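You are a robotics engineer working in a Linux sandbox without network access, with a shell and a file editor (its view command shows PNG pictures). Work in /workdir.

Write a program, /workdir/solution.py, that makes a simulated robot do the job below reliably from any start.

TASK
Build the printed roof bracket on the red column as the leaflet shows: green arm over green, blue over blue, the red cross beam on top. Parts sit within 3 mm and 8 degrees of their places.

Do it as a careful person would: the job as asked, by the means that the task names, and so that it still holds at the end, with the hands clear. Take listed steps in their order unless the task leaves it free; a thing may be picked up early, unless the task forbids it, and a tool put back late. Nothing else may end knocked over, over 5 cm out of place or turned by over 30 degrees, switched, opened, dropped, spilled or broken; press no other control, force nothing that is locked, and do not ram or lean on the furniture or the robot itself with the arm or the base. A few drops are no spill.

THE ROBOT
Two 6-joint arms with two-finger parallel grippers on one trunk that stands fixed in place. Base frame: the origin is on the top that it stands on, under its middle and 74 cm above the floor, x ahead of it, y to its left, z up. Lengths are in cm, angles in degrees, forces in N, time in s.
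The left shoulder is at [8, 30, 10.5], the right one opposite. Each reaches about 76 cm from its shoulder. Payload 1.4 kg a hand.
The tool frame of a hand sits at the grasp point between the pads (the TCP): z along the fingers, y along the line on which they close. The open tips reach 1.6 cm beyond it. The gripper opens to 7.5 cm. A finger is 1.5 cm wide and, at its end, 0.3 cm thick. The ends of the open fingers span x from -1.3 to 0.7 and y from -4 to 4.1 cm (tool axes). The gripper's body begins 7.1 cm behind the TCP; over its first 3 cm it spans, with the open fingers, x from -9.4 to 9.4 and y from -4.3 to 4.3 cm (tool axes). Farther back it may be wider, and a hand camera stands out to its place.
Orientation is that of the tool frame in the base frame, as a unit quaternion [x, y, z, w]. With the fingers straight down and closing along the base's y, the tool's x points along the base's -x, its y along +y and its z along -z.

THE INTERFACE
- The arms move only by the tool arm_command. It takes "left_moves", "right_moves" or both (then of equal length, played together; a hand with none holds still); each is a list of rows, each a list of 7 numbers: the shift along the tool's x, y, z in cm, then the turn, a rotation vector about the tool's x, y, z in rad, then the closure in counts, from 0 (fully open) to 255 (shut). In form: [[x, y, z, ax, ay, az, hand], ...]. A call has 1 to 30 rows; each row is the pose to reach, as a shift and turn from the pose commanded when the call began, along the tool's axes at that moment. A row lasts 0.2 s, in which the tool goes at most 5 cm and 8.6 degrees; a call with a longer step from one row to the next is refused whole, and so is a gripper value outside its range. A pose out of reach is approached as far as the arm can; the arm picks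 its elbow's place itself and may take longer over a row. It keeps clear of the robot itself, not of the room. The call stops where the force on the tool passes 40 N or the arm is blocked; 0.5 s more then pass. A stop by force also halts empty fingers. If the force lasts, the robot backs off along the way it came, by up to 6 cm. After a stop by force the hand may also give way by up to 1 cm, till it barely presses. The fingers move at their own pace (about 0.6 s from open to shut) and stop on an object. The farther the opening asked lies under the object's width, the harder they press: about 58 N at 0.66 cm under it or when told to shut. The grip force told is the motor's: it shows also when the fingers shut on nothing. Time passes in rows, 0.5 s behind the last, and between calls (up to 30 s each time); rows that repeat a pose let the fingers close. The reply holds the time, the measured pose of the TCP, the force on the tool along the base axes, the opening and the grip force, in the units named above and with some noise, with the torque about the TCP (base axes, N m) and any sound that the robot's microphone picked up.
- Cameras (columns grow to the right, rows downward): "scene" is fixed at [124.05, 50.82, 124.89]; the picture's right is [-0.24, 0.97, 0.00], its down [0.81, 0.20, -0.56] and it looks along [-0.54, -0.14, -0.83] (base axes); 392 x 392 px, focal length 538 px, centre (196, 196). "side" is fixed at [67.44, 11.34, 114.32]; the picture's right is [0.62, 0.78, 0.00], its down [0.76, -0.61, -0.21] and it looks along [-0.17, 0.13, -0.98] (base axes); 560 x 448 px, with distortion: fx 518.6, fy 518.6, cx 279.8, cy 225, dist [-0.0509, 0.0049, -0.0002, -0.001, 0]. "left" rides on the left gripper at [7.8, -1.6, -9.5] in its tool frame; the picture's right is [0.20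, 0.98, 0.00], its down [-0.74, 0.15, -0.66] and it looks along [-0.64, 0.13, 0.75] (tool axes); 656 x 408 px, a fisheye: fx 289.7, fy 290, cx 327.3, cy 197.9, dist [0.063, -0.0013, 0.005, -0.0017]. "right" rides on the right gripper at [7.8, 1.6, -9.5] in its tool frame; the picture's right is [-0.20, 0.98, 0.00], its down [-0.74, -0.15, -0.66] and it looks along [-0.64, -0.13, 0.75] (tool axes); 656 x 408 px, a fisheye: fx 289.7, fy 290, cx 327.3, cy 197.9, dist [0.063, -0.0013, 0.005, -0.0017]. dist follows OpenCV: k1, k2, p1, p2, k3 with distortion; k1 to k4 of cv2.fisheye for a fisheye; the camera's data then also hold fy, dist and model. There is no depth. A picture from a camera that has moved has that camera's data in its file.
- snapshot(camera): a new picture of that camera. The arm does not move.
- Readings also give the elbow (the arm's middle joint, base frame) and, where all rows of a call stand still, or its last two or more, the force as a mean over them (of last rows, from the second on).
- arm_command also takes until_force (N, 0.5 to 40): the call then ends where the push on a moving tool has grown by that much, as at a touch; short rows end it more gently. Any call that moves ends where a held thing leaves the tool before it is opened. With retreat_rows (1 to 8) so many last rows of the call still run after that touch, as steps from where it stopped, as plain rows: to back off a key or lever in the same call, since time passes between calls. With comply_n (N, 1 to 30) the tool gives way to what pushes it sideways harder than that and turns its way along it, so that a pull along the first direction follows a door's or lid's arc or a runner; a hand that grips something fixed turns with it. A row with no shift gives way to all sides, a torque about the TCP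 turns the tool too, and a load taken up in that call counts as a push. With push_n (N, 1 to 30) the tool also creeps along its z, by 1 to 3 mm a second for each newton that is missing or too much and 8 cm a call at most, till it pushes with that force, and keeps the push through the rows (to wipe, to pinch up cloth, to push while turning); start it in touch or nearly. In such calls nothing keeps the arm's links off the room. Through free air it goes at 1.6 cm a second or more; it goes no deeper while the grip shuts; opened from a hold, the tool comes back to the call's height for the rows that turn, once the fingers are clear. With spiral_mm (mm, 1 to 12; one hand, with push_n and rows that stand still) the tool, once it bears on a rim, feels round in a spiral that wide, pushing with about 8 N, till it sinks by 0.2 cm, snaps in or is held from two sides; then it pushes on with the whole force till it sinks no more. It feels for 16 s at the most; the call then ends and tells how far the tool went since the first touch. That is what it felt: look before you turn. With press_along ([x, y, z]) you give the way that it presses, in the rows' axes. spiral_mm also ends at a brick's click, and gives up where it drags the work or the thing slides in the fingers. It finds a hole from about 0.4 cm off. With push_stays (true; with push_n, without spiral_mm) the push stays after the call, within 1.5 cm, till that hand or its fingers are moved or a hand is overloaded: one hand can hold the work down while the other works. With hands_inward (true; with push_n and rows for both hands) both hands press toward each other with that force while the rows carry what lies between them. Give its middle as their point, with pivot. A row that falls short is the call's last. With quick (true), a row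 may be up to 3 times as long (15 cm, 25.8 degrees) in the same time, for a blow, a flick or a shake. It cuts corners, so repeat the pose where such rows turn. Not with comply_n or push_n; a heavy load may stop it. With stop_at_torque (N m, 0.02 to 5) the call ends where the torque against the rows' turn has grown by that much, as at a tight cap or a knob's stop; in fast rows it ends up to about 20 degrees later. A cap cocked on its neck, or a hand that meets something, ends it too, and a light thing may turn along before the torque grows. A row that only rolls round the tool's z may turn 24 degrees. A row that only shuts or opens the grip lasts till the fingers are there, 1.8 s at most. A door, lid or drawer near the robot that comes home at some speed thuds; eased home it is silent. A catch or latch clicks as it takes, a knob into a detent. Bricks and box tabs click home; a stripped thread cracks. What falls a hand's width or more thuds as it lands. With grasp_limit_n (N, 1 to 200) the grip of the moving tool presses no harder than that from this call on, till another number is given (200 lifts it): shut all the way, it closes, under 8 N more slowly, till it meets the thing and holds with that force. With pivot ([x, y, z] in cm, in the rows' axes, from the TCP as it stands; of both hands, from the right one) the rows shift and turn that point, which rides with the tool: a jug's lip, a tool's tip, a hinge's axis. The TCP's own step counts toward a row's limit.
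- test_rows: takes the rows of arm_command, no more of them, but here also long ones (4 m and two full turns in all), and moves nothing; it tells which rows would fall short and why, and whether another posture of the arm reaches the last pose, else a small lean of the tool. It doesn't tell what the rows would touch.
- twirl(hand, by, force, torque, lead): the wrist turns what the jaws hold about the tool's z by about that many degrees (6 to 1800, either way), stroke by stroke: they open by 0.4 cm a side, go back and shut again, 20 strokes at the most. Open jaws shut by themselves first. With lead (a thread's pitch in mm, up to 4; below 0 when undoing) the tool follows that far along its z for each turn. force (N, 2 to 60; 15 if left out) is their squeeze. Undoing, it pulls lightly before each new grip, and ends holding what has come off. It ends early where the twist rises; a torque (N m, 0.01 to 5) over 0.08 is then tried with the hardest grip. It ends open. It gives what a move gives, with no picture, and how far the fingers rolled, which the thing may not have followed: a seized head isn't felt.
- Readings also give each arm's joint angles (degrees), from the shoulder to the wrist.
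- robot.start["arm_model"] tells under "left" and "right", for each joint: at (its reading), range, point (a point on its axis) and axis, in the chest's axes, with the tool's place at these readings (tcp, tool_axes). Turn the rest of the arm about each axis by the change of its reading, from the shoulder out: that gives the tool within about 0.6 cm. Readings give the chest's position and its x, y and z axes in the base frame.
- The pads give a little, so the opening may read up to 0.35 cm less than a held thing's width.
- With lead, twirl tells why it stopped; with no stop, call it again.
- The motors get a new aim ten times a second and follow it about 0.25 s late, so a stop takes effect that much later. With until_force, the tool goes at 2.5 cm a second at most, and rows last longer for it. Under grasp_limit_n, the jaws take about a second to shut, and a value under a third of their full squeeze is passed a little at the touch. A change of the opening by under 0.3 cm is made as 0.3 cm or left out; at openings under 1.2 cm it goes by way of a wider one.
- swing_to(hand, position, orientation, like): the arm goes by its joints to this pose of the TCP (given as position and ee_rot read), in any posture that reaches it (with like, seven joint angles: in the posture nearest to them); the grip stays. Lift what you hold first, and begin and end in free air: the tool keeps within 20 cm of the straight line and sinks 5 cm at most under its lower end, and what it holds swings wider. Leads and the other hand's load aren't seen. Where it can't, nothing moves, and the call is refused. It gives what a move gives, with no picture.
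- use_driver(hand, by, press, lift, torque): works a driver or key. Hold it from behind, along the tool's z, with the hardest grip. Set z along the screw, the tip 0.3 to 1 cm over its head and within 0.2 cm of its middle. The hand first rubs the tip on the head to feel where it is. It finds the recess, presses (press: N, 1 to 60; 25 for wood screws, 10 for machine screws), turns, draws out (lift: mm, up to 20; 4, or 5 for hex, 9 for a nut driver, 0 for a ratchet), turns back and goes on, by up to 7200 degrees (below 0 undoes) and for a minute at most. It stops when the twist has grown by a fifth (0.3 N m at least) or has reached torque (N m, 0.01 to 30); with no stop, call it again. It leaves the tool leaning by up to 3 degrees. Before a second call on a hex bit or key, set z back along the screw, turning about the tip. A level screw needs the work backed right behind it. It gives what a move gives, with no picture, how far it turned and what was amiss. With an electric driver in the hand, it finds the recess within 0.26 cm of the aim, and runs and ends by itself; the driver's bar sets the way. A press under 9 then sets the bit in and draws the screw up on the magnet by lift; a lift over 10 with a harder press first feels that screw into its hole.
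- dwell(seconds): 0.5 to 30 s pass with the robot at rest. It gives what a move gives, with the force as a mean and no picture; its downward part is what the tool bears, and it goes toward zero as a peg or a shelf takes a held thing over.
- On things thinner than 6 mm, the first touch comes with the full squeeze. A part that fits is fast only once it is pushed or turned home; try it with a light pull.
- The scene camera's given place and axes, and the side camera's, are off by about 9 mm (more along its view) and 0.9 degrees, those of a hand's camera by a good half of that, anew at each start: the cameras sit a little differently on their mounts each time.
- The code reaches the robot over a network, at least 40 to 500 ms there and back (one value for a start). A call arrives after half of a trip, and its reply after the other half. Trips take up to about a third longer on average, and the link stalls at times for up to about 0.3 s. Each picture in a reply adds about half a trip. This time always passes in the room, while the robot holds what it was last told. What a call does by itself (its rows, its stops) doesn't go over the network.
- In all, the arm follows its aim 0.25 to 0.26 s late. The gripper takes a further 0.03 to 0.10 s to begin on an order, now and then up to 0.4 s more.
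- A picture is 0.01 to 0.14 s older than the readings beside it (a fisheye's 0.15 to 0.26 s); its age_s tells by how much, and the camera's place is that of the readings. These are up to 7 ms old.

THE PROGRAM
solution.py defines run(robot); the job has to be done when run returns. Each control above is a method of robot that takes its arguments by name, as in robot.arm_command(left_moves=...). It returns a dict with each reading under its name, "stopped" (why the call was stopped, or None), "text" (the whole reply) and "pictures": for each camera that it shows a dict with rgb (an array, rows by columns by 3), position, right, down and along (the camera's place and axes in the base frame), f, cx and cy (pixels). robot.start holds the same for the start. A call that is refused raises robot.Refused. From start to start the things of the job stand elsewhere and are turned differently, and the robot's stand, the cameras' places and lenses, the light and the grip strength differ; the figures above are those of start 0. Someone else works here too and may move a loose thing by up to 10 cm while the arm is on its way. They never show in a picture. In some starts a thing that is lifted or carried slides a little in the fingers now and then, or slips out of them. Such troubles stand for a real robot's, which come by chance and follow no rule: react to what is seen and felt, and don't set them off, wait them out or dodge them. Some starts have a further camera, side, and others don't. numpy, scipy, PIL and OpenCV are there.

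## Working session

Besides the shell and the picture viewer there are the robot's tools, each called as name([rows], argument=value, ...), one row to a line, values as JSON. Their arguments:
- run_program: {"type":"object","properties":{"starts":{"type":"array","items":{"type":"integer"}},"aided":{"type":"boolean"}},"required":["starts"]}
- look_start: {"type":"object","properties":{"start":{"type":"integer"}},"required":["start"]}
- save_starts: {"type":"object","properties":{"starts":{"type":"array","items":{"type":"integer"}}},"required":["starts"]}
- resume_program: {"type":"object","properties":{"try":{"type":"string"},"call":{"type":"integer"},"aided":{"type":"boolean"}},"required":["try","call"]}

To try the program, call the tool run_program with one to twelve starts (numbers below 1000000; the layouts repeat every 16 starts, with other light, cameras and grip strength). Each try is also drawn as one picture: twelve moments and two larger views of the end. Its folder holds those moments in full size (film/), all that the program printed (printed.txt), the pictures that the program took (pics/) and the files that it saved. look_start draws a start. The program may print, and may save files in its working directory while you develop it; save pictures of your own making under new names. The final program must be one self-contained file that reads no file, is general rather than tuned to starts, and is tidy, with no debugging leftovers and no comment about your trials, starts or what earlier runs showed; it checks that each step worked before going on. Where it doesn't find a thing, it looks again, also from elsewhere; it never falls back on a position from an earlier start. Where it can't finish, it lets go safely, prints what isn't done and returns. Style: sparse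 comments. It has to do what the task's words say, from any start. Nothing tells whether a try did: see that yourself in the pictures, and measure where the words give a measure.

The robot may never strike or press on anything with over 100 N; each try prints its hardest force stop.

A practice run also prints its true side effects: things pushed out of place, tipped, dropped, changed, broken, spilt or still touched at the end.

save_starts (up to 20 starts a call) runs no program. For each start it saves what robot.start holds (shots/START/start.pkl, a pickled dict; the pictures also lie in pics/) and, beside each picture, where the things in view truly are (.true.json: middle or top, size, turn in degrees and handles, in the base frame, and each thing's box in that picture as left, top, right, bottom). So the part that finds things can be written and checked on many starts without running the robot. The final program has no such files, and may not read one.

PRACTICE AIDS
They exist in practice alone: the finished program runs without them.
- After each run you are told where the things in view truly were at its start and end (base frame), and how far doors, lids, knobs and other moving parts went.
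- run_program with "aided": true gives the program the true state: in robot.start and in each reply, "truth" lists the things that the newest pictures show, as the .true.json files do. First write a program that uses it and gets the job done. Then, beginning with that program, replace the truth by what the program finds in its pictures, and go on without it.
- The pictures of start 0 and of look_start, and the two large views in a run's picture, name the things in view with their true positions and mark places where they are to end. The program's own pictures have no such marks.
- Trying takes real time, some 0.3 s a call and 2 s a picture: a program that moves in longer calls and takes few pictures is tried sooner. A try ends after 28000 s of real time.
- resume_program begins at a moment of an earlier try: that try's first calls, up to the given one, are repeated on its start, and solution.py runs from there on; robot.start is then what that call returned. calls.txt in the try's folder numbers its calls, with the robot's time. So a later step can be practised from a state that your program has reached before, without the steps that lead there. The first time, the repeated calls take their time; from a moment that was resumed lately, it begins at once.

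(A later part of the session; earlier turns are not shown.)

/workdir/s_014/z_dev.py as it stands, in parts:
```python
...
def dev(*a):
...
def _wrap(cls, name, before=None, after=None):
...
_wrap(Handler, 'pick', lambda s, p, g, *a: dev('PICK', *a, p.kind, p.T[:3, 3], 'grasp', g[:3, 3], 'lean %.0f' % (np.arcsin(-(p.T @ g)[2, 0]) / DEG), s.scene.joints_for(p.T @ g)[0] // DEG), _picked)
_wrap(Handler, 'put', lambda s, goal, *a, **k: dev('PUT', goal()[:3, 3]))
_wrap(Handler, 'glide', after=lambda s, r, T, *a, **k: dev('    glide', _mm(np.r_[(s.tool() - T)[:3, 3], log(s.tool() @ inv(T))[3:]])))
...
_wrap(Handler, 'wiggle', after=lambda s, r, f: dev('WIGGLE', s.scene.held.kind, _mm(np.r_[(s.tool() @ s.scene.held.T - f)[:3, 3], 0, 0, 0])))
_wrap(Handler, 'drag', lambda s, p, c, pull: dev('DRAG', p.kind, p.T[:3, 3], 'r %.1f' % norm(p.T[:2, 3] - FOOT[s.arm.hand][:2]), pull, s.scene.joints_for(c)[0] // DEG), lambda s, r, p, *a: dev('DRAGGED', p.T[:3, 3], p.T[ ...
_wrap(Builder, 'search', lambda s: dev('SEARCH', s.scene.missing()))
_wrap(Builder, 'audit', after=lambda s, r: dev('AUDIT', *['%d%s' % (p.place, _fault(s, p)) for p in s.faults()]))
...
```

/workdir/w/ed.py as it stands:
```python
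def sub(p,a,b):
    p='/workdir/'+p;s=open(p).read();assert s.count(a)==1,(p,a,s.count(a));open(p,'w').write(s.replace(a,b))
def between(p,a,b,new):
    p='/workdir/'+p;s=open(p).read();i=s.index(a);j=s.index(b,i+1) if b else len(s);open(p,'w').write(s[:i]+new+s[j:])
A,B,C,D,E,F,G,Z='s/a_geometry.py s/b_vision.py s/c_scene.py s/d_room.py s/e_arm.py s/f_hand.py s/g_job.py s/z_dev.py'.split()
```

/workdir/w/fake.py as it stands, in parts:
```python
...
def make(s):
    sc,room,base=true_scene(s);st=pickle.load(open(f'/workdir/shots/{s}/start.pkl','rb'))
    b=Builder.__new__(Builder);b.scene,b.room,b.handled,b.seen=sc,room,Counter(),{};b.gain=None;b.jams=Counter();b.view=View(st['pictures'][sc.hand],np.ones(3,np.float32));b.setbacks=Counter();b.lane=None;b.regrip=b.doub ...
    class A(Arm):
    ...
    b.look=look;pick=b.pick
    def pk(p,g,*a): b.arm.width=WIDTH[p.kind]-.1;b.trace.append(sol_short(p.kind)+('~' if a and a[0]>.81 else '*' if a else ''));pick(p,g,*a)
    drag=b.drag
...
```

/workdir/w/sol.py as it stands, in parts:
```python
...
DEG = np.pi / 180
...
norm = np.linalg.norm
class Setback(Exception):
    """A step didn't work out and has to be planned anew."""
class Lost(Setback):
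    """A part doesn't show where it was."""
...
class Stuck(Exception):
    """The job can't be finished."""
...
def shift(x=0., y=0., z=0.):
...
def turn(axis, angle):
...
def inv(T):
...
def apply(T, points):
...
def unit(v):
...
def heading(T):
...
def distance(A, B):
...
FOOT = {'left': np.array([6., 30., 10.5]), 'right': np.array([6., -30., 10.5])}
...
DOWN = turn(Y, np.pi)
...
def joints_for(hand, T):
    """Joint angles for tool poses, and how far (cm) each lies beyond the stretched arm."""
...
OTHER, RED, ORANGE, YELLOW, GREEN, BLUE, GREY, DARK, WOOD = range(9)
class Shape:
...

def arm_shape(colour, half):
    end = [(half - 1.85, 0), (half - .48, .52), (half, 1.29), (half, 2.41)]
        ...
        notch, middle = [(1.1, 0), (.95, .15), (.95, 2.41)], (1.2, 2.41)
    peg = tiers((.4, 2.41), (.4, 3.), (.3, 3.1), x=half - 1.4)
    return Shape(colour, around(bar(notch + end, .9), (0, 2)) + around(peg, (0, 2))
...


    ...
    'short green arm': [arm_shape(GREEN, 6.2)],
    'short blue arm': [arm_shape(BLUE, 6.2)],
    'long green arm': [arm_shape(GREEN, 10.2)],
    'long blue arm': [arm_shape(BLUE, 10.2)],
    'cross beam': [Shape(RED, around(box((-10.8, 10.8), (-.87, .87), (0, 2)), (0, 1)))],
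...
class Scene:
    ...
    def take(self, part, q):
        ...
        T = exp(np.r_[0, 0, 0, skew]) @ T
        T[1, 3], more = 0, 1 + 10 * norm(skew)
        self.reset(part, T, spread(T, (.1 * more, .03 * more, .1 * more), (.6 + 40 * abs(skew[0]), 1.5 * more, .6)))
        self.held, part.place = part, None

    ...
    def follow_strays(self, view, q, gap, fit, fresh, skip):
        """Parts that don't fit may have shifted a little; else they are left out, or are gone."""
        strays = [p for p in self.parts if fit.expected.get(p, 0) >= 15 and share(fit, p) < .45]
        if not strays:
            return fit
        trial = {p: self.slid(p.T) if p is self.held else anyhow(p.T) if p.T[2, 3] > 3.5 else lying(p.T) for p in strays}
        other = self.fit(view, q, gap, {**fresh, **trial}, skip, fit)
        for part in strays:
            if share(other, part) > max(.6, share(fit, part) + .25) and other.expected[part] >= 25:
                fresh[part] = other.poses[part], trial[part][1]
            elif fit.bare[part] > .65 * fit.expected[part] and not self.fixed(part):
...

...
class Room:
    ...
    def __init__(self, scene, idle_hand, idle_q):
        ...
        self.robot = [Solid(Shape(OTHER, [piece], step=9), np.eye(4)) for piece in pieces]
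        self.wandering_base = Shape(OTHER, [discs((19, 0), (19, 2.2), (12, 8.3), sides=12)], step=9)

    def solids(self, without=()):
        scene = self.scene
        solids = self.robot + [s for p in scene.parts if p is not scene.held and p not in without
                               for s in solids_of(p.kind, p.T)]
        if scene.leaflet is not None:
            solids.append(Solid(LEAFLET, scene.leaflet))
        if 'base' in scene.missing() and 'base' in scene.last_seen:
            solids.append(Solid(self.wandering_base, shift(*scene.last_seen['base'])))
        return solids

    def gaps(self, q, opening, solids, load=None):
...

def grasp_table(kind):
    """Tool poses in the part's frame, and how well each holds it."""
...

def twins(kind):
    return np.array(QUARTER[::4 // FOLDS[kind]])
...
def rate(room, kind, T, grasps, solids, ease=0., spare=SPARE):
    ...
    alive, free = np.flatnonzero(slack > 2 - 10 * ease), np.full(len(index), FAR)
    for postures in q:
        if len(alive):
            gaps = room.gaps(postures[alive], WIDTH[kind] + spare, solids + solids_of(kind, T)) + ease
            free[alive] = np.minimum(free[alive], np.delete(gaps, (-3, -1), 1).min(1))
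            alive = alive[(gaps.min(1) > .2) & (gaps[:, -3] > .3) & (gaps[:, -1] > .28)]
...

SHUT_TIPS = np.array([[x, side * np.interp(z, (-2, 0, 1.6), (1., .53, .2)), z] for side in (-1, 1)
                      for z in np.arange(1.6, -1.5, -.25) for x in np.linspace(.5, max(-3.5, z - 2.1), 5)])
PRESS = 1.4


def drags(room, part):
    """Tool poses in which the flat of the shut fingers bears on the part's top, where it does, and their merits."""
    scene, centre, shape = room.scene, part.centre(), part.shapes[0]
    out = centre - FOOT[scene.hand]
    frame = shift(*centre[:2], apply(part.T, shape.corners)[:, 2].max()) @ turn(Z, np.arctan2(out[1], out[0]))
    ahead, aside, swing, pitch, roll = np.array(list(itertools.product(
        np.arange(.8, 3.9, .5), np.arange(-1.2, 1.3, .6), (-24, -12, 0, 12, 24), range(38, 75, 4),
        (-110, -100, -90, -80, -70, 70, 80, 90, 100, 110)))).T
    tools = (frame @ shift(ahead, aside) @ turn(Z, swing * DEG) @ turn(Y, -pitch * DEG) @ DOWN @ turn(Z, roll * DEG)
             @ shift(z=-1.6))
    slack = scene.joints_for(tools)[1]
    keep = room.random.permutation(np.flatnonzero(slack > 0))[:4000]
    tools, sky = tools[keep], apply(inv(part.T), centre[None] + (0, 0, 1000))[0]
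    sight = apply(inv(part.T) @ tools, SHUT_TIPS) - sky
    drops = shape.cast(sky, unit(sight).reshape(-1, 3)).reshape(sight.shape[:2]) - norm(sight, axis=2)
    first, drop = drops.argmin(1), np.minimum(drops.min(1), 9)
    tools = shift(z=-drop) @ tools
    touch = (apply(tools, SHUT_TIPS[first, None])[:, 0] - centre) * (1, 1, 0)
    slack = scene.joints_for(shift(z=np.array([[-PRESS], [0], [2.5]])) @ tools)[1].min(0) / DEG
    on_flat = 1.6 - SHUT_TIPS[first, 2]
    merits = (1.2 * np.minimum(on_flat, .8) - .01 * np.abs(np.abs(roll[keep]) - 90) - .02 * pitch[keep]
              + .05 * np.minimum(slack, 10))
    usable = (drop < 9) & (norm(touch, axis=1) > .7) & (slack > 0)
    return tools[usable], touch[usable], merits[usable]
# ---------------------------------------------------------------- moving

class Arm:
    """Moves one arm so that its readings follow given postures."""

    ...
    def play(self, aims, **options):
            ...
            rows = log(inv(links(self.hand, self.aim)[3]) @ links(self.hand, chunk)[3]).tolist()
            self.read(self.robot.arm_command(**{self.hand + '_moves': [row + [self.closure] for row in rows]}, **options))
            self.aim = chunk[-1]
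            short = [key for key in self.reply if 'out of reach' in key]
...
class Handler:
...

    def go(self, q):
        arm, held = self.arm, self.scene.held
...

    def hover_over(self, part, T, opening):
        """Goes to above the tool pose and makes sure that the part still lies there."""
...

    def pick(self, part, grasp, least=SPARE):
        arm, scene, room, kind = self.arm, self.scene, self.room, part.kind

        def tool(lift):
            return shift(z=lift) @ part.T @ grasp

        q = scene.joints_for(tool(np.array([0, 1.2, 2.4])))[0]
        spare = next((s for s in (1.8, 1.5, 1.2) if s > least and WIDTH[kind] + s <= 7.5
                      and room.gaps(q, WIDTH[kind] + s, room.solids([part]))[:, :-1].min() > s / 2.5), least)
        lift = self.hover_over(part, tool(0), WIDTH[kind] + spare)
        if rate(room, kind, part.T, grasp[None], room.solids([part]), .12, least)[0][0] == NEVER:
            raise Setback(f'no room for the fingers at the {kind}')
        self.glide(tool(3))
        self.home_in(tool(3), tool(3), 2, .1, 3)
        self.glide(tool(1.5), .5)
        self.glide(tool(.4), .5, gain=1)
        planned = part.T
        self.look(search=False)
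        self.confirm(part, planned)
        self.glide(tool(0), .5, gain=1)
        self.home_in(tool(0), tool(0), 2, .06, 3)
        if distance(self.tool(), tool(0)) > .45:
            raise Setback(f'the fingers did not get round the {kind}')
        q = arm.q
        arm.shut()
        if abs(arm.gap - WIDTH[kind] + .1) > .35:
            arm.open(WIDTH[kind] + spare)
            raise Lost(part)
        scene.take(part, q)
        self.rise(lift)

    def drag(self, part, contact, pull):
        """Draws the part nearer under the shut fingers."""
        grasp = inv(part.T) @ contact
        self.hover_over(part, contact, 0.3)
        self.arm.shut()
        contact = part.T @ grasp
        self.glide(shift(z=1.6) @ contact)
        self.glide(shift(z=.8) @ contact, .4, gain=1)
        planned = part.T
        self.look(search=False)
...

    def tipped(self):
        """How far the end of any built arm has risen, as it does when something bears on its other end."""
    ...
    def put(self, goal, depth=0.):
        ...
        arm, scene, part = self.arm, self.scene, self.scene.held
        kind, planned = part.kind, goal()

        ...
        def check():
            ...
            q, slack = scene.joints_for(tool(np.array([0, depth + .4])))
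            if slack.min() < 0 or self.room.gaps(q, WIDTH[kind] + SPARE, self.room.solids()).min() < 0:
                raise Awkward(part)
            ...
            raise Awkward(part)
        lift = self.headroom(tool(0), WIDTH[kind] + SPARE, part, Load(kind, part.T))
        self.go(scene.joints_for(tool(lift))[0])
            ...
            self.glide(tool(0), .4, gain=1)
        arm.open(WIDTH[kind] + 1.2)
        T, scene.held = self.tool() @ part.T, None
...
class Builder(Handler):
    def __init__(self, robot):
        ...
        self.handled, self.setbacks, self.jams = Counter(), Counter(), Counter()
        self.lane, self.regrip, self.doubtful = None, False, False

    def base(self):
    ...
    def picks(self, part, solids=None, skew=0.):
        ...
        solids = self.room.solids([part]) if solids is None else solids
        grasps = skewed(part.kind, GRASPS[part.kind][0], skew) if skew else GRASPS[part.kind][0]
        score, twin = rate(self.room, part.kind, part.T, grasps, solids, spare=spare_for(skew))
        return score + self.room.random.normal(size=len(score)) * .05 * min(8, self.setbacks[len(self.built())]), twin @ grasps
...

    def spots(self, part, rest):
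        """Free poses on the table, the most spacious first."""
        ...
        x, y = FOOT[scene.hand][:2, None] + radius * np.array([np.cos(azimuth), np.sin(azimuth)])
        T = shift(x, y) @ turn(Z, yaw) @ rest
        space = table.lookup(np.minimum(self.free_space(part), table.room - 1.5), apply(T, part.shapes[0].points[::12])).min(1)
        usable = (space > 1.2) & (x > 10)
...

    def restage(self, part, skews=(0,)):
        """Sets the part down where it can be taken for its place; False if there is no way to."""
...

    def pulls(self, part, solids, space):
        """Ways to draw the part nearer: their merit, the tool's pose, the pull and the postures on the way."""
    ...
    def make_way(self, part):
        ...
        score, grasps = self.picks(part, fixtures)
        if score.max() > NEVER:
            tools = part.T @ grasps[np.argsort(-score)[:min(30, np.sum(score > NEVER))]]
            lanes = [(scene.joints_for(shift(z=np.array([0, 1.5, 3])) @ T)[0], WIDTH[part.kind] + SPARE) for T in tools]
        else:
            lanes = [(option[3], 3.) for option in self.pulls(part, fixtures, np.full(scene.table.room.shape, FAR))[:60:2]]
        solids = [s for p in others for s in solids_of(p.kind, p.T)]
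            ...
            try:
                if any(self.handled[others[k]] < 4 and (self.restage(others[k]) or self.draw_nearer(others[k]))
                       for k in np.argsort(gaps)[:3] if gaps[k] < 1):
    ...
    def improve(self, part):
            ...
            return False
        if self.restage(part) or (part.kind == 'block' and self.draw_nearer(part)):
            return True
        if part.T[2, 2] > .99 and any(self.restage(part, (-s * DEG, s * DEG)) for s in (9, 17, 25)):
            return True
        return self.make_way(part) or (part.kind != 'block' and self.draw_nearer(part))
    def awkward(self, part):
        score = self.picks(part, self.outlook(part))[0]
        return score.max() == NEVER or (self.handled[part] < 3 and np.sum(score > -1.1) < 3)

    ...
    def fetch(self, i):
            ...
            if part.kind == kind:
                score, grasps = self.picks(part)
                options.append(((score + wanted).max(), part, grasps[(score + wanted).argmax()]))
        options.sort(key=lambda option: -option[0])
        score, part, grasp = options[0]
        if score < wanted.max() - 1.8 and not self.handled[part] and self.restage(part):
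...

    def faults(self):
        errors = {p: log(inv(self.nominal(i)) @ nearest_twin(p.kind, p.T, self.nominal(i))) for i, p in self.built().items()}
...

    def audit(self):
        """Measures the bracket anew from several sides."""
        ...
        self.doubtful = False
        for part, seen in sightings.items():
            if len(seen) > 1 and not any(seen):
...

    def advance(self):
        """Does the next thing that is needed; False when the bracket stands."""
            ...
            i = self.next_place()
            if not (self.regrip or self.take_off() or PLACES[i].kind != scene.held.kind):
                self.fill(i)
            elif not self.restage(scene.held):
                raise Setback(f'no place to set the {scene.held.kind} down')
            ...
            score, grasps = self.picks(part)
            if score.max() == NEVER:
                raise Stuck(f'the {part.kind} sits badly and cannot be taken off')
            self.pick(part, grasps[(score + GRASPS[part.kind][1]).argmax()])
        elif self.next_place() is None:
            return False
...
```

View /workdir/w/a.png

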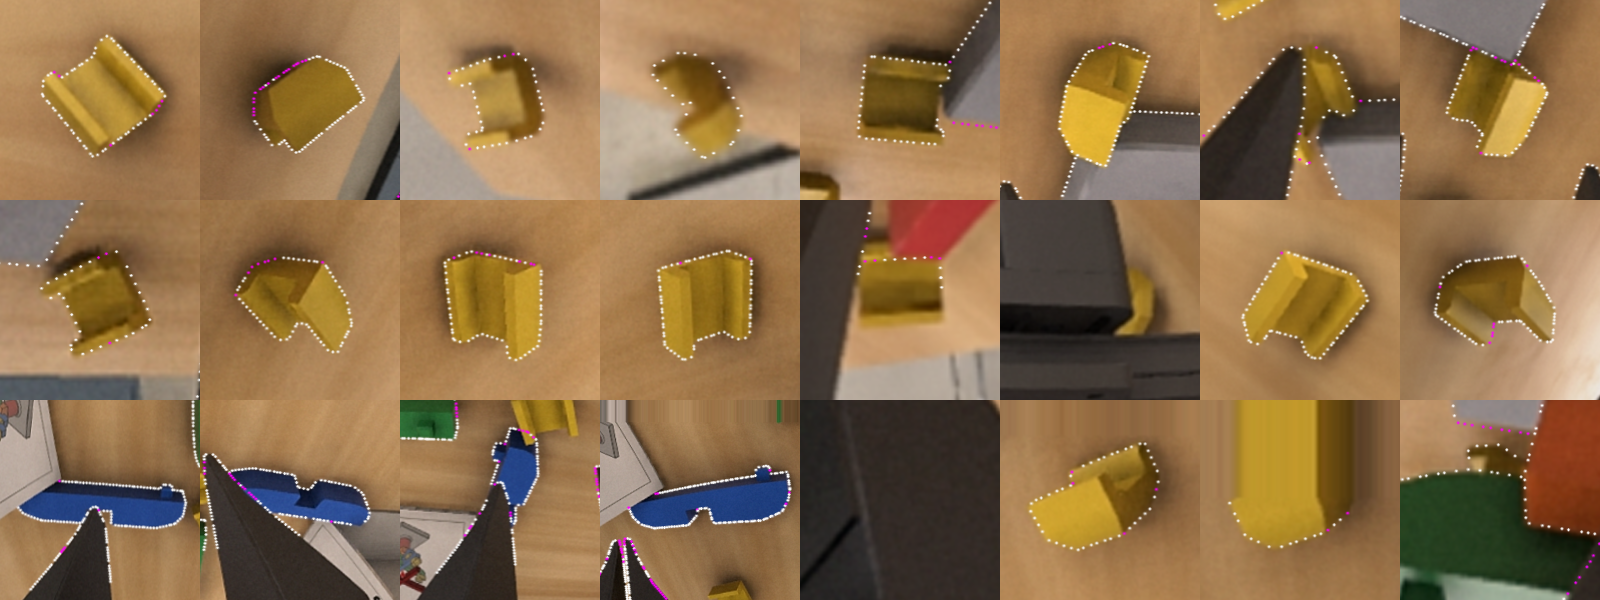

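```bash
cd /workdir/w && cat > e_b.py <<'E'
from ed import *
sub(A,'''def arm_shape(colour, half):''','''PEG_INSET = 1.4


def arm_shape(colour, half):''')
sub(A,"x=half - 1.4)","x=half - PEG_INSET)")
# ---- scene
sub(C,'''        T[1, 3], more = 0, 1 + 10 * norm(skew)
''','''        peg = np.sign(inv(T)[0, 3]) * (part.shapes[0].high[0] - PEG_INSET)
        T[1, 3] -= T[1] @ ((peg, 0, 1.2, 1) if 'arm' in part.kind else (0, 0, 0, 1))
        more = 1 + 10 * norm(skew)
''')
sub(C,'''        strays = [p for p in self.parts if fit.expected.get(p, 0) >= 15 and share(fit, p) < .45]
        if not strays:
            return fit
        trial = {p: self.slid(p.T) if p is self.held else anyhow(p.T) if p.T[2, 3] > 3.5 else lying(p.T) for p in strays}
''','''        strays = [p for p in self.parts if fit.expected.get(p, 0) >= 15 and share(fit, p) < .45]
        if all(p.place is None for p in strays):
            strays = [p for p in strays if p.kind != 'base' or not self.fixed(p)]
        if not strays:
            return fit
        trial = {p: self.slid(p.T) if p is self.held else lying(p.T) if p.upright() and p.T[2, 3] < .3 else anyhow(p.T)
                 for p in strays}
''')
# ---- room
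sub(D,'''        self.wandering_base = Shape(OTHER, [discs((19, 0), (19, 2.2), (12, 8.3), sides=12)], step=9)
''','''        self.stray_base = Shape(OTHER, [discs((19, 0), (19, 2.2), (12, 8.3), sides=12)], step=9)
        self.stray_part = Shape(OTHER, [discs((19, 0), (19, 2.5), sides=12)], step=9)
''')
sub(D,'''        if 'base' in scene.missing() and 'base' in scene.last_seen:
            solids.append(Solid(self.wandering_base, shift(*scene.last_seen['base'])))
        return solids
''','''        return solids + [Solid(self.stray_base if kind == 'base' else self.stray_part, shift(*scene.last_seen[kind][:2]))
                         for kind in scene.missing() if kind in scene.last_seen and (kind == 'base' or not scene.held)]
''')
between(D,"def grasp_table(kind):","def twins(kind):",'''def span(kind, grasps):
    """How wide the part is between the fingers in each grasp."""
    widths = np.array([.8, 1.8, 2.41] if 'arm' in kind else [WIDTH[kind]] * 3)
    return widths[np.abs(grasps[..., :3, 1]).argmax(-1)]


def grasp_table(kind, frames, middle=PAD_MIDDLE, least=.6):
    """Tool poses, in the part's frame, that close along the y of the frames, and how well each holds the part."""
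    poses = (np.array(frames)[:, None] @ turn(Y, np.arange(0, 360, 7.5) * DEG) @ DOWN @ shift(*-middle)).reshape(-1, 4, 4)
    pads = apply(poses @ shift(y=span(kind, poses) / 2 - .05), PAD)
    touch = SHAPES[kind][0].distance(pads.reshape(-1, 3)).reshape(len(poses), -1) < 0
    area = touch.sum(1) * .04
    centre = (apply(poses, PAD) * touch[..., None]).sum(1) / touch.sum(1, keepdims=True).clip(1)
    merits = np.minimum(area, 2.6) / 1.3 - .15 * norm(centre[:, :2], axis=1)
    return poses[area > least], merits[area > least]


def usual_grasps(kind):
    half = int(SHAPES[kind][0].high[0])
    along = {'block': [0], 'cap': [-1.6, 0, 1.6]}.get(kind, np.arange(1 - half, half, 1 if half < 7 else 1.5))
    heights = {'block': (1.15, 1.4, 1.65), 'cap': (1.7, 2.1)}.get(kind, (1.25, 1.55, 1.85))
    return grasp_table(kind, [side @ shift(x, 0, z) for side in QUARTER[:1 + (kind == 'block')] for x in along for z in heights])


def side_grasps(kind):
    """Grasps of an arm that lies on its side: round its body, or round a peg, by which it can be set upright."""
    peg = SHAPES[kind][0].high[0] - PEG_INSET
    body = grasp_table(kind, [shift(x, y, 1.2) @ turn(X, np.pi / 2) for x in (-2.8, 2.8) for y in (-.3, .3)])
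    pegs = grasp_table(kind, [shift(x, y, z) @ QUARTER[1] for x in (-peg, peg) for y in (-.4, -.2, 0, .2, .4)
                              for z in (2.55, 2.7, 2.85)], np.array([0, 0, 1.6]), .22)
    return np.concatenate([body[0], pegs[0]]), np.r_[body[1], 5 * pegs[1] - 4 * pegs[1].max() - 1]


GRASPS = {kind: usual_grasps(kind) for kind in SHAPES if kind != 'base'}
SIDE_GRASPS = {kind: side_grasps(kind) for kind in SHAPES if 'arm' in kind}


def grasps_at(kind, T):
    return SIDE_GRASPS[kind] if 'arm' in kind and abs(T[2, 1]) > .7 else GRASPS[kind]


''')
sub(D,'''    for postures in q:
        if len(alive):
            gaps = room.gaps(postures[alive], WIDTH[kind] + spare, solids + solids_of(kind, T)) + ease
''','''    widths = span(kind, grasps)[index[:, 1]]
    for postures in q:
        if len(alive):
            gaps = room.gaps(postures[alive], widths[alive] + spare, solids + solids_of(kind, T)) + ease
            gaps[:, -3] += .25 * (widths[alive] < 1)
''')
between(D,"SHUT_TIPS = ",None,'''SHUT_TIPS = np.array([[x, side * np.interp(z, (-2, 0, 1.6), (1., .53, .2)), z] for side in (-1, 1)
                      for z in np.arange(1.6, -1.5, -.25) for x in np.linspace(.5, max(-3.5, z - 2.1), 9)])
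PRESS = .8


def drags(room, part):
    """Tool poses in which the flat of the shut fingers bears on the part's top, where it does, and their merits."""
    scene, centre, shape = room.scene, part.centre(), part.shapes[0]
    out = centre - FOOT[scene.hand]
    frame = shift(*centre[:2], apply(part.T, shape.corners)[:, 2].max()) @ turn(Z, np.arctan2(out[1], out[0]))
    ahead, aside, swing, pitch, roll = np.array(list(itertools.product(
        np.arange(.8, 4.4, .5), np.arange(-1.5, 1.6, .5), (-24, -12, 0, 12, 24), range(38, 75, 4),
        (-110, -100, -90, -80, -70, 70, 80, 90, 100, 110)))).T
    tools = (frame @ shift(ahead, aside) @ turn(Z, swing * DEG) @ turn(Y, -pitch * DEG) @ DOWN @ turn(Z, roll * DEG)
             @ shift(z=-1.6))
    slack = scene.joints_for(tools)[1]
    keep = room.random.permutation(np.flatnonzero(slack > 0))[:4000]
    tools, sky = tools[keep], apply(inv(part.T), centre[None] + (0, 0, 1000))[0]
    sight = apply(inv(part.T) @ tools, SHUT_TIPS) - sky
    drops = shape.cast(sky, unit(sight).reshape(-1, 3)).reshape(sight.shape[:2]) - norm(sight, axis=2)
    first, drop = drops.argmin(1), np.minimum(drops.min(1), 9)
    tools = shift(z=-drop) @ tools
    touch = (apply(tools, SHUT_TIPS[first, None])[:, 0] - centre) * (1, 1, 0)
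    slack = scene.joints_for(shift(z=np.array([[-PRESS], [0], [2.5]])) @ tools)[1].min(0) / DEG
    on_flat = 1.6 - SHUT_TIPS[first, 2]
    # The part can't tip sideways if the flat is close above it on both sides of its middle.
    across, close = apply(inv(frame) @ tools, SHUT_TIPS)[..., 1], drops < drop[:, None] + .35
    cover = np.minimum(np.where(close, across, -3).max(1), np.where(close, -across, -3).max(1))
    merits = (.8 * np.minimum(on_flat, .8) + .4 * np.minimum(on_flat, 2) + 1.2 * np.minimum(cover, 1.3)
              - .01 * np.abs(np.abs(roll[keep]) - 90) - .015 * pitch[keep] + .05 * np.minimum(slack, 10))
    usable = (drop < 9) & (norm(touch, axis=1) > .7) & (slack > 0)
    return tools[usable], touch[usable], merits[usable]
''')
# ---- arm
sub(E,'''            self.read(self.robot.arm_command(**{self.hand + '_moves': [row + [self.closure] for row in rows]}, **options))
''','''            try:
                self.read(self.robot.arm_command(**{self.hand + '_moves': [r + [self.closure] for r in rows]}, **options))
            except self.robot.Refused as refusal:
                self.lose_track()
                raise Setback(str(refusal))
''')
# ---- handler
sub(F,'''    def go(self, q):''','''    def width(self):
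        """How wide the held part is between the fingers."""
        return span(self.scene.held.kind, inv(self.scene.held.T))

    def slipped(self):
        return self.arm.gap < self.width() - .55

    def go(self, q):''')
sub(F,'''    def hover_over(self, part, T, opening):''','''    def silhouette(self, kind):
        scene, arm = self.scene, self.arm
        return Silhouette(self.view, scene.camera(arm.q), scene.bodies(arm.q, arm.gap), SHAPES[kind][-1].colour)

    def examine(self, kind, point):
        """Looks at a patch of the part's colour from several sides, to make out how it lies."""
        scene, looks, silhouettes = self.scene, [], []

        def note():
            looks.append((self.view, self.arm.q, self.arm.gap))
            silhouettes.append(self.silhouette(kind))

        self.inspect(point, 4, (18, 29), note)
        return kind not in scene.missing() or scene.adopt(kind, likely_poses(kind, silhouettes, point, self.room.random), looks)

    def expect(self, part, T):
        """Checks that a part that may have tumbled lies as it should."""
        scene = self.scene
        scene.dropped.add(part.kind)
        scene.reset(part, *lying(T))
        part.lead = 0
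        self.look()
        if part in scene.parts and not self.shows(part, .7):
            scene.forget(part)

    def hover_over(self, part, T, opening):''')
between(F,"    def pick(self, part, grasp","    def tipped(self):",'''    def pick(self, part, grasp, least=SPARE):
        arm, scene, room, kind = self.arm, self.scene, self.room, part.kind
        width = span(kind, grasp)

        def tool(lift):
            return shift(z=lift) @ part.T @ shift(z=np.minimum(lift, .3) * (width < 1)) @ grasp

        q = scene.joints_for(tool(np.array([0, 1.2, 2.4])))[0]
        spare = next((s for s in (1.8, 1.5, 1.2) if s > least and width + s <= 7.5
                      and room.gaps(q, width + s, room.solids([part]))[:, :-1].min() > s / 2.5), least)
        lift = self.hover_over(part, tool(0), width + spare)
        if rate(room, kind, part.T, grasp[None], room.solids([part]), .12, least)[0][0] == NEVER:
            raise Setback(f'no room for the fingers at the {kind}')
        self.glide(tool(3))
        self.home_in(tool(3), tool(3), 2, .1, 3)
        self.glide(tool(1.5), .5)
        self.glide(tool(.4), .5, gain=1)
        planned = part.T
        self.look(search=False)
        self.confirm(part, planned)
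        self.glide(tool(0), .5, gain=1)
        self.home_in(tool(0), tool(0), 2, .06, 3)
        if distance(self.tool(), tool(0)) > .45:
            raise Setback(f'the fingers did not get round the {kind}')
        q = arm.q
        arm.shut()
        if abs(arm.gap - width + .1) > .35:
            arm.open(width + spare)
            raise Lost(part)
        scene.take(part, q)
        self.rise(lift)

    def drag(self, part, contact, pull):
        """Draws the part nearer under the shut fingers. They come down on the move, or they would tip it back."""
        grasp = inv(part.T) @ contact
        self.hover_over(part, contact, .3)
        self.arm.shut()
        contact = part.T @ grasp
        self.glide(shift(z=1.6) @ contact)
        self.glide(shift(z=.8) @ contact, .4, gain=1)
        planned = part.T
        self.look(search=False)
        self.confirm(part, planned)
        contact = part.T @ grasp
        self.home_in(shift(z=.35) @ contact, contact, 0, .07, 5)
        self.glide(shift(*unit(pull[:2]), -PRESS) @ contact, .4)
        self.glide(shift(*pull[:2], -PRESS) @ contact, .5)
        self.rise(PRESS + 5)
        self.expect(part, shift(*(pull - .5 * unit(pull))) @ part.T)

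    def watch_load(self):
        """Looks, and takes note if the part has slid in the fingers."""
        part = self.scene.held
        if self.slipped():
            raise Setback('the fingers are empty')
        self.scene.loosen(part, (.04, .01, .04), (.2, .5, .2))
        self.look(search=False)
        return self.shows(part)

''')
sub(F,"kind, planned = part.kind, goal()","kind, planned, width = part.kind, goal(), self.width()")
sub(F,"self.room.gaps(q, WIDTH[kind] + SPARE, self.room.solids())","self.room.gaps(q, width + SPARE, self.room.solids())")
sub(F,"self.headroom(tool(0), WIDTH[kind] + SPARE, part","self.headroom(tool(0), width + SPARE, part")
sub(F,"arm.open(WIDTH[kind] + 1.2)","arm.open(width + 1.2)")
# ---- job
sub(G,'''        self.lane, self.regrip, self.doubtful = None, False, False
''','''        self.lane, self.regrip, self.doubtful, self.left_as_is = None, False, False, set()
''')
sub(G,'''        grasps = skewed(part.kind, GRASPS[part.kind][0], skew) if skew else GRASPS[part.kind][0]
''','''        grasps = skewed(part.kind, GRASPS[part.kind][0], skew) if skew else grasps_at(part.kind, part.T)[0]
''')
between(G,"    def restage(self","    def pulls(self",'''    def restage(self, part, rest=np.eye(4), skews=(0,)):
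        """Lets go of the part, tilted like `rest`, where it can be taken better; False if there is no way to."""
        kind, room, rights = part.kind, self.room, rest[2, 2] > .8
        if part is self.scene.held:
            holds, grasps, held, ease, skew = np.zeros(1), None, inv(part.T)[None], .15, 0
        else:
            held, merits = grasps_at(kind, part.T)
            (holds, grasps), skew = max(((self.picks(part, skew=s), s) for s in skews), key=lambda o: (o[0][0] + merits).max())
            holds, ease = holds + merits, 0
        holds = np.where(((rest @ twins(kind)[:, None] @ held)[..., 2, 2] < -.4).any(0), holds, NEVER)
        if holds.max() == NEVER:
            return False
        poses, merits = grasps_at(kind, rest)
        wanted = self.wanted(part) if rights else np.where((rest @ poses)[:, 2, 2] < -.6, merits - 6 * poses[:, 2, 2], NEVER)
        first, second = (np.argsort(-v)[:min(150, np.sum(v > NEVER))] for v in (holds, wanted))
        now, later, options = room.solids([part]), self.outlook(part), []
        for spot, worth in self.spots(part):
            down = rate(room, kind, spot @ rest, held[first], now, ease)[0] + holds[first]
            if down.max() > NEVER:
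                up = rate(room, kind, spot if rights else spot @ rest, poses[second], later + now)[0]
                worth += down.max() + (up + wanted[second]).max(initial=-12) - 3 * (np.sum(up > -1) < 4)
                options.append((worth, spot @ rest, first[down.argmax()]))
                if sum(option[0] > 0 for option in options) >= 8:
                    break
        if not options:
            return False
        _, T, best = max(options, key=lambda option: option[0])
        self.handled[part] += 1
        sure = part.upright() if part is not self.scene.held else self.width() > 1
        if part is not self.scene.held:
            self.pick(part, grasps[best], spare_for(skew))
        lift = self.put(lambda: T)
        settled = shift(*part.centre()[:2]) @ turn(Z, heading(part.T))
        self.rise(lift)
        if sure and rest[2, 2] > .99:
            self.scene.reset(part, *lying(settled))
            self.look()
        else:
            self.expect(part, settled if rights else part.T)
        return True

    def set_down(self, part):
        """Moves the part, and brings it as near to upright as its grasps allow."""
        return any(self.restage(part, rest) for rest in tilts(part.kind, (0, 14, 26, 90, 102, 114, 155, 180)))

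''')
sub(G,'''    def spots(self, part, rest):''','''    def spots(self, part):''')
sub(G,"        T = shift(x, y) @ turn(Z, yaw) @ rest\n","        T = shift(x, y) @ turn(Z, yaw)\n")
sub(G,"WIDTH[part.kind] + SPARE) for T in tools]","span(part.kind, inv(part.T) @ T) + SPARE)\n                     for T in tools]")
sub(G,"(self.restage(others[k]) or self.draw_nearer(others[k]))","(self.set_down(others[k]) or self.draw_nearer(others[k]))")
sub(G,'''        if self.restage(part) or (part.kind == 'block' and self.draw_nearer(part)):
            return True
        if part.T[2, 2] > .99 and any(self.restage(part, (-s * DEG, s * DEG)) for s in (9, 17, 25)):
''','''        if (self.restage(part) if part.upright() else self.set_down(part)) or (part.kind == 'block' and self.draw_nearer(part)):
            return True
        if part.upright() and any(self.restage(part, skews=(-s * DEG, s * DEG)) for s in (9, 17, 25)):
''')
sub(G,"        return score.max() == NEVER or (self.handled[part] < 3 and np.sum(score > -1.1) < 3)",
      "        return not part.upright() or score.max() == NEVER or (self.handled[part] < 3 and np.sum(score > -1.1) < 3)")
sub(G,'''                score, grasps = self.picks(part)
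                options.append(((score + wanted).max(), part, grasps[(score + wanted).argmax()]))
''','''                score, grasps = self.picks(part)
                score = score + (wanted if part.T[2, 2] > .8 else NEVER)
                options.append((score.max(), part, grasps[score.argmax()]))
''')
between(G,"    def faults(self):","    def audit(self):",'''    def sits_badly(self, part):
        goal, (x, y, _) = self.goal(part.place), part.shapes[0].high
        marks = np.array([[x, 0, 1], [-x, 0, 1], [0, y, 1], [0, -y, 1]])
        error = apply(inv(goal) @ nearest_twin(part.kind, part.T, goal), marks) - marks
        return abs(error[:, 2].mean()) > .27 or np.abs(error[:, 2]).max() > .45 or norm(error[:, :2], axis=1).max() > .55

    def faults(self):
        return [part for part in self.built().values() if part not in self.left_as_is and self.sits_badly(part)]

''')
between(G,"        for part, seen in sightings.items():","    def advance(self):",'''        for i, part in sorted(self.built().items(), reverse=True):
            if len(sightings[part]) > 1 and not any(sightings[part]) and not any(rests_on(j, i) for j in self.built()):
                scene.dropped.add(part.kind)
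                scene.forget(part)
        for _, part in sorted(self.built().items()):
            if not self.sits_badly(part):
                self.seat(part)

    def take_off(self):
        """The topmost part that sits badly, or rests on one that does; None if all is well."""
        built, bad = self.built(), [p.place for p in self.faults()]
        return built.get(max((i for i in built if any(i == j or rests_on(i, j) for j in bad)), default=None))

    def search(self):
        """Looks over the table, from where it was last seen, for a part that is missing."""
        scene, table, foot = self.scene, self.scene.table, FOOT[self.arm.hand] * (1, 1, 0)
        kind = scene.missing()[0]
        count, hint, tried = len(scene.of_kind(kind)), scene.last_seen.get(kind, foot) * (1, 1, 0), []
        points = grid(hint, 8, 0., 13.).reshape(-1, 3)
        points = points[(table.lookup(table.room, points) > 0) & (norm(points - foot, axis=1) < 78) & (points[:, 0] > -5)]
        for point in [hint, hint, *points[np.argsort(norm(points - hint, axis=1))]]:
            self.inspect(point, 1, (24, 40))
            blobs = [] if kind == 'base' else sorted(self.silhouette(kind).blobs, key=lambda blob: -blob.area)
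            for blob in blobs:
                if (len(scene.of_kind(kind)) <= count and table.lookup(table.room, blob.point) > 0
                        and blob.area > SHAPES[kind][0].radius and all(norm(blob.point - p) > 4 for p in tried)):
                    tried.append(blob.point)
                    self.examine(kind, blob.point)
            if len(scene.of_kind(kind)) > count:
                return
        raise Setback(f'cannot find the {kind}')

    def recover(self, setback):
        scene, held = self.scene, self.scene.held
        if held and self.slipped():
            print(f'the {held.kind} slipped out of the fingers')
            held.T = self.tool() @ held.T
            scene.forget(held)
            scene.dropped.add(held.kind)
            self.doubtful = bool(self.built())
        elif isinstance(setback, Lost) and setback.part in scene.parts:
            if scene.fixed(setback.part):
                self.doubtful = True
            else:
                scene.forget(setback.part)
                scene.dropped |= {setback.part.kind} - {'base'}
        self.jams[self.next_place()] += isinstance(setback, Jammed)
        self.regrip = isinstance(setback, Awkward)
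        self.back_off()

''')
sub(G,'''        scene = self.scene
        if scene.missing() and not''','''        scene = self.scene
        scene.dropped.intersection_update(scene.missing())
        if scene.missing() and not''')
sub(G,'''            if not (self.regrip or self.take_off() or PLACES[i].kind != scene.held.kind):
                self.fill(i)
            elif not self.restage(scene.held):''','''            if not (self.regrip or self.take_off() or PLACES[i].kind != scene.held.kind or self.width() != WIDTH[scene.held.kind]):
                self.fill(i)
            elif not self.set_down(scene.held):''')
sub(G,'''            if score.max() == NEVER:
                raise Stuck(f'the {part.kind} sits badly and cannot be taken off')
            self.pick(part, grasps[(score + GRASPS[part.kind][1]).argmax()])
''','''            if score.max() > NEVER:
                self.pick(part, grasps[(score + grasps_at(part.kind, part.T)[1]).argmax()])
            else:
                self.left_as_is.update(self.faults())
''')
sub(D,"np.array([.8, 1.8, 2.41] if","np.array([.8, WIDTH[kind], 2.41] if")
sub(Z,"_wrap(Builder, 'search'","""_wrap(Scene, 'adopt', after=lambda s, r, kind, *a: dev('ADOPT', r, kind, s.parts[-1].centre(), 'up', s.parts[-1].T[2, :3]))
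_wrap(Handler, 'expect', after=lambda s, r, p, T: dev('EXPECT', p.kind, p in s.scene.parts, s.seen.get(p), p.centre() - T[:3, 3]))
_wrap(Builder, 'search'""")
sub(Z,"dev('PUT', goal()[:3, 3])","dev('PUT', goal()[:3, 3], 'tilt %.0f' % (np.arccos(min(1, goal()[2, 2])) / DEG))")
sub(Z,", lambda s, r, p, *a: dev('DRAGGED', p.T[:3, 3], p.T[2, :3], s.seen.get(p), p.lead))",")")
sub(Z,"s.scene.joints_for(c)[0] // DEG)","s.scene.joints_for(c)[0] // DEG, 'yaw %.0f' % ((heading(p.T) - np.arctan2(pull[1], pull[0])) / DEG % 180))")
sub('w/fake.py',"b.arm.width=WIDTH[p.kind]-.1;","b.arm.width=span(p.kind,g)-.1;")
sub('w/fake.py',"b.tipped=lambda:0","b.tipped=lambda:0;b.left_as_is=set()")
E
python e_b.py && cat > up.py <<'E'
# upending offline: tumble one part in a true layout, and see what provide() does
from fake import *
import sol
def trial(s,kind,angle,axis,seed):
    b=make(s);sc=b.scene;rng=np.random.default_rng(seed)
    p=min(sc.of_kind(kind),key=lambda p:abs(norm(p.T[:2,3]-FOOT[sc.hand][:2])-40))
    rest=tilts(kind,[angle])[axis]
    for spot,_ in b.spots(p):
        if rng.random()<.3: break
    p.T=spot@rest;r0=norm(p.T[:2,3]-FOOT[sc.hand][:2])
    put=b.put;log_=[]
    def pt(goal,*a):
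        T=goal();log_.append('put%.0f(w%.1f lean%.0f)'%(np.degrees(np.arccos(min(1,T[2,2]))),b.width(),np.degrees(np.arcsin(-b.tool()[2,0]))));return put(goal,*a)
    b.put=pt;t=time.time()
    for _ in range(5):
        if p.upright(): break
        try:
            if not b.improve(p): log_.append('NONE');break
        except Setback as e: log_.append(str(e));b.recover(e)
        if 100<np.degrees(np.arccos(np.clip(p.T[2,2],-1,1)))<170:
            ax=X if abs(p.T[2,0])<.1 else Y
            p.T=shift(*p.centre()[:2])@turn(Z,rng.uniform(0,6.3))@tilts(kind,[90])[ax if kind=='block' else 0]
    print(s,kind,angle,axis,'r%.0f'%r0,' '.join(b.trace),log_,'t%.0f'%(time.time()-t),flush=True)
for s in map(int,sys.argv[1:]):
    for kind,angle,axis in [('block',58,0),('block',90,0),('block',90,1),('block',180,0),('short blue arm',90,0),('long green arm',90,0),('cap',180,0),('long blue arm',180,0)]:
        trial(s,kind,angle,axis,s)
E
time python -c "
from load import *
for k,(p,m) in SIDE_GRASPS.items(): print(k,len(p),np.unique(span(k,p),return_counts=True),m[span(k,p)<1].max(),m[span(k,p)<1].min(),m[span(k,p)>1].max())"
python up.py 0 3 2>&1 | cut -c1-220
```

```text
short green arm 1354 (array([0.8 , 2.41]), array([1162,  192])) 0.2799999924296346 -8.842553993405152 1.6605728161316644
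short blue arm 1354 (array([0.8 , 2.41]), array([1162,  192])) 0.2799999924296346 -8.842553993405152 1.6626266918433785
long green arm 1354 (array([0.8 , 2.41]), array([1162,  192])) -0.3200000041292874 -9.421923060405927 1.6605728161316644
long blue arm 1354 (array([0.8 , 2.41]), array([1162,  192])) -0.3200000041292874 -9.421923060405927 1.6626266918433785
0 block 58 0 r42 B* ['put0(w3.0 lean43)'] t1
0 block 90 0 r42 B* ['put26(w3.0 lean30)'] t2
0 block 90 1 r41 B* ['put26(w3.0 lean-15)'] t3
0 block 180 0 r41 dB41-8 LB* dB34-10 dB25-10 LG* ['put0(w1.8 lean0)', 'put0(w1.8 lean8)'] t13
0 short blue arm 90 0 r61 B* CB* dSB61-7 dSB54-9 ['put0(w3.0 lean15)', 'put0(w1.7 lean30)', 'NONE'] t17
0 long green arm 90 0 r37 dLG37-10 dLG27-10 LG* LG* LG* ['put90(w2.4 lean-30)', 'put90(w2.4 lean-30)', 'put90(w2.4 lean-30)'] t13
0 cap 180 0 r38 C* C* ['put90(w5.6 lean-30)', 'put26(w5.6 lean-7)'] t2
0 long blue arm 180 0 r35 LB* LB* LB* LB* LB* ['put180(w1.8 lean0)', 'put180(w1.8 lean0)', 'put180(w1.8 lean-0)', 'put180(w1.8 lean0)', 'put180(w1.8 lean0)'] t25
3 block 58 0 r37 B* ['put0(w3.0 lean28)'] t1
3 block 90 0 r37 B* ['put26(w3.0 lean30)'] t2
3 block 90 1 r35 B* ['put14(w3.0 lean-30)'] t1
3 block 180 0 r36 dB36-10 dB26-10 dB19-6 ['NONE'] t6
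3 short blue arm 90 0 r26 SB* SB* SB* SB* SB* ['put90(w2.4 lean-30)', 'put90(w2.4 lean-30)', 'put90(w2.4 lean-30)', 'put90(w2.4 lean-30)', 'put90(w2.4 lean-30)'] t8
3 long green arm 90 0 r33 LG* LG* LG* LG* LG* ['put90(w2.4 lean-30)', 'put90(w2.4 lean-30)', 'put90(w2.4 lean-30)', 'put90(w2.4 lean-30)', 'put90(w2.4 lean-30)'] t10
3 cap 180 0 r37 C* C* ['put114(w5.6 lean-7)', 'put14(w5.6 lean-30)'] t3
3 long blue arm 180 0 r27 LB* LB* LB* LB* LB* ['put180(w1.8 lean0)', 'put180(w1.8 lean-0)', 'put180(w1.8 lean0)', 'put180(w1.8 lean0)', 'put180(w1.8 lean0)'] t25
real	0m1.820s
user	0m2.449s
sys	0m0.324s
```

```bash
cd /workdir/w && cat > up2.py <<'E'
from fake import *
b=make(0);room=b.room
def feas(kind,rest,table,rs=(25,35,45,55)):
    poses,m=table;out={}
    for r in rs:
        ok=np.zeros(len(poses),int)
        for yaw in np.arange(0,360,20)*DEG:
            ok+=rate(room,kind,shift(6+r,30)@turn(Z,yaw)@rest,poses,[])[0]>NEVER
        out[r]=ok
    return out
for kind,table in (('block',GRASPS['block']),('short blue arm',tuple(a[192:] for a in SIDE_GRASPS['short blue arm']))):
    poses=table[0];sel=np.abs(poses[:,0,1])>.7
    rel=np.degrees(np.arctan2(poses[:,1,2],-poses[:,2,2]))
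    for a in (0,14,26,34,58,90,102,114,122,180):
        rest=tilts(kind,[a])[0];o=feas(kind,rest,table)
        txt=[]
        for r,ok in o.items():
            k=sel&(ok>0);v=np.abs(rel[k])
            txt.append('r%d: %s'%(r,'%3.0f..%3.0f (%d,%d)'%(v.min(),v.max(),ok[k][v==v.min()].max(),ok[k][v==v.max()].max()) if k.any() else '-'))
        print(kind,a,' '.join(txt))
E
python up2.py
```

```text
block 0 r25:   0.. 45 (18,16) r35:   0.. 45 (18,18) r45:   0.. 45 (14,16) r55:  22.. 45 (4,12)
block 14 r25:   0.. 60 (18,8) r35:   0.. 60 (18,10) r45:   0.. 60 (12,8) r55:   8.. 60 (2,6)
block 26 r25:   0.. 75 (18,8) r35:   0.. 75 (12,10) r45:   0.. 75 (10,8) r55:   0.. 75 (4,6)
block 34 r25:   0.. 83 (14,8) r35:   0.. 83 (12,10) r45:   0.. 83 (10,8) r55:   0.. 83 (8,6)
block 58 r25:  15..105 (8,8) r35:  15..105 (10,10) r45:  15..105 (8,8) r55:  15..105 (6,6)
block 90 r25:  60..120 (10,10) r35:  60..120 (10,10) r45:  60..120 (10,10) r55:  60..120 (6,6)
block 102 r25:  60..150 (10,8) r35:  60..150 (10,10) r45:  60..150 (8,8) r55:  60..150 (6,6)
block 114 r25:  68..158 (8,10) r35:  68..158 (10,10) r45:  68..158 (8,10) r55:  68..158 (6,6)
block 122 r25:  75..165 (8,10) r35:  75..165 (10,10) r45:  75..165 (8,8) r55:  75..165 (6,6)
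block 180 r25: - r35: - r45: - r55: -
short blue arm 0 r25:   0.. 53 (18,16) r35:   0.. 53 (18,16) r45:   0.. 53 (10,16) r55:  15.. 53 (2,14)
short blue arm 14 r25:   0.. 53 (18,10) r35:   0.. 53 (14,10) r45:   0.. 53 (12,9) r55:   0.. 53 (1,6)
short blue arm 26 r25:   0.. 53 (14,11) r35:   0.. 53 (11,11) r45:   0.. 53 (10,9) r55:   0.. 53 (6,4)
short blue arm 34 r25:   0.. 53 (12,11) r35:   0.. 53 (11,12) r45:   0.. 53 (10,9) r55:   0.. 22 (7,8)
short blue arm 58 r25:   7.. 53 (8,13) r35:   7.. 53 (8,13) r45:   7.. 53 (8,4) r55:   7.. 53 (7,1)
short blue arm 90 r25: - r35: - r45: - r55: -
short blue arm 102 r25: - r35: - r45: - r55: -
short blue arm 114 r25: - r35: - r45: - r55: -
short blue arm 122 r25: - r35: - r45: - r55: -
short blue arm 180 r25: - r35: - r45: - r55: -
```

```bash
cd /workdir/w && cat > e_c.py <<'E'
from ed import *
between(D,"def side_grasps(kind):","def twins(kind):",'''def tumbled_grasps(kind):
    """Grasps of a part that lies otherwise than upright. An arm on its side can only be set upright by a peg."""
    if 'arm' not in kind:
        across, heights = ((-.7, -.35, 0, .35, .7), (.6, .9, 1.3)) if kind == 'block' else ((-1.6, 0, 1.6), (1.2, 1.7, 2.1))
        return grasp_table(kind, [side @ shift(x, 0, z) for side in QUARTER[:1 + (kind == 'block')] for x in across for z in heights])
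    peg = SHAPES[kind][0].high[0] - PEG_INSET
    body = grasp_table(kind, [shift(x, y, 1.2) @ turn(X, angle) for x in (-2.8, 2.8)
                              for y, angle in ((-.4, np.pi / 2), (.4, np.pi / 2), (0, 0))])
    pegs = grasp_table(kind, [shift(x, y, z) @ QUARTER[1] for x in (-peg, peg) for y in (-.36, -.18, 0, .18, .36)
                              for z in (2.95, 3.02, 3.1)], np.array([0, 0, 1.6]), .15)
    return np.concatenate([body[0], pegs[0]]), np.r_[body[1], 12 * (pegs[1] - pegs[1].max())]


GRASPS = {kind: usual_grasps(kind) for kind in SHAPES if kind != 'base'}
TUMBLED_GRASPS = {kind: GRASPS[kind] if kind == 'cross beam' else tumbled_grasps(kind) for kind in GRASPS}


def grasps_at(kind, T):
    return (GRASPS if T[2, 2] > .8 else TUMBLED_GRASPS)[kind]


''')
sub(D,"merits = np.minimum(area, 2.6) / 1.3 - .15 * norm(centre[:, :2], axis=1)","merits = np.minimum(area, 2.6) / 1.3 - .15 * norm(centre[:, :2], axis=1) * (span(kind, poses) > 1)")
E
python e_c.py; sed -i "s/GRASPS\['block'\])/TUMBLED_GRASPS['block'])/; s/tuple(a\[192:\] for a in SIDE_GRASPS\['short blue arm'\])/tuple(a[span('short blue arm',TUMBLED_GRASPS['short blue arm'][0])<1] for a in TUMBLED_GRASPS['short blue arm'])/; s/rs=(25,35,45,55)/rs=(25,40,55)/; s/(0,14,26,34,58,90,102,114,122,180)/(0,14,26,90,102,114,180)/" up2.py; cat >> up2.py <<'E'
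o=feas(kind,tilts(kind,[90])[0],table)[40]>0;o2=feas(kind,tilts(kind,[26])[0],table)[40]>0
for k in np.flatnonzero(o&o2)[:24]: print('%.0f'%rel[k],apply(poses[k],np.array([[0,0,1.6]]))[0],'cam' if poses[k][2,0]>0 else 'body','merit %.1f'%table[1][k],end=' ; ')
E
python up2.py
```

```text
block 0 r25:   0.. 30 (18,14) r40:   0.. 30 (18,10) r55: -
block 14 r25:   0.. 60 (18,8) r40:   0.. 60 (12,10) r55:   8.. 60 (2,6)
block 26 r25:   0.. 75 (18,8) r40:   0.. 75 (10,10) r55:   0.. 75 (4,6)
block 90 r25:  45..135 (8,8) r40:  45..135 (10,10) r55:  45..135 (6,6)
block 102 r25:  52..150 (8,8) r40:  52..150 (10,10) r55:  52..150 (6,6)
block 114 r25:  68..165 (8,8) r40:  68..165 (10,10) r55:  68..165 (6,6)
block 180 r25: 150..180 (18,18) r40: 150..180 (18,18) r55: 150..158 (12,8)
short blue arm 0 r25:   7.. 53 (18,16) r40:   7.. 53 (10,16) r55:  15.. 53 (2,14)
short blue arm 14 r25:   7.. 67 (18,8) r40:   7.. 67 (12,8) r55:   7.. 67 (1,7)
short blue arm 26 r25:   7.. 83 (12,8) r40:   7.. 83 (10,8) r55:   7.. 83 (3,7)
short blue arm 90 r25:  45.. 98 (8,12) r40:  45.. 98 (9,12) r55:  45.. 90 (7,1)
short blue arm 102 r25:  67.. 98 (10,13) r40:  67.. 98 (5,9) r55:  67.. 98 (1,1)
short blue arm 114 r25:  90.. 98 (14,14) r40:  90.. 98 (6,6) r55:  90.. 98 (1,1)
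short blue arm 180 r25: - r40: - r55: -
-45 [-4.8  -0.18  3.02] cam merit -22.5 ; -45 [-4.8  -0.18  3.1 ] cam merit -22.5 ; -52 [-4.8  -0.18  3.1 ] cam merit -22.5 ; -45 [-4.8   0.    2.95] cam merit -22.5 ; 75 [-4.8   0.    2.95] body merit -21.8 ; 67 [-4.8   0.    2.95] body merit -22.5 ; 60 [-4.8   0.    2.95] body merit -22.5 ; 83 [-4.8   0.    3.02] body merit -22.2 ; 75 [-4.8   0.    3.02] body merit -22.2 ; 83 [-4.8  0.   3.1] body merit -22.5 ; 75 [-4.8  0.   3.1] body merit -22.5 ; 75 [-4.8   0.18  2.95] body merit -21.4 ; 67 [-4.8   0.18  2.95] body merit -21.8 ; 60 [-4.8   0.18  2.95] body merit -21.8 ; 83 [-4.8   0.18  3.02] body merit -21.4 ; 75 [-4.8   0.18  3.02] body merit -21.8 ; 67 [-4.8   0.18  3.02] body merit -22.2 ; 60 [-4.8   0.18  3.02] body merit -22.5 ; 83 [-4.8   0.18  3.1 ] body merit -21.8 ; 75 [-4.8   0.18  3.1 ] body merit -22.2 ; 67 [-4.8   0.18  3.1 ] body merit -22.5 ; 75 [-4.8   0.36  2.95] body merit -20.7 ; 83 [-4.8   0.36  3.02] body merit -20.7 ; 75 [-4.8   0.36  3.02] body merit -21.0 ; 
```

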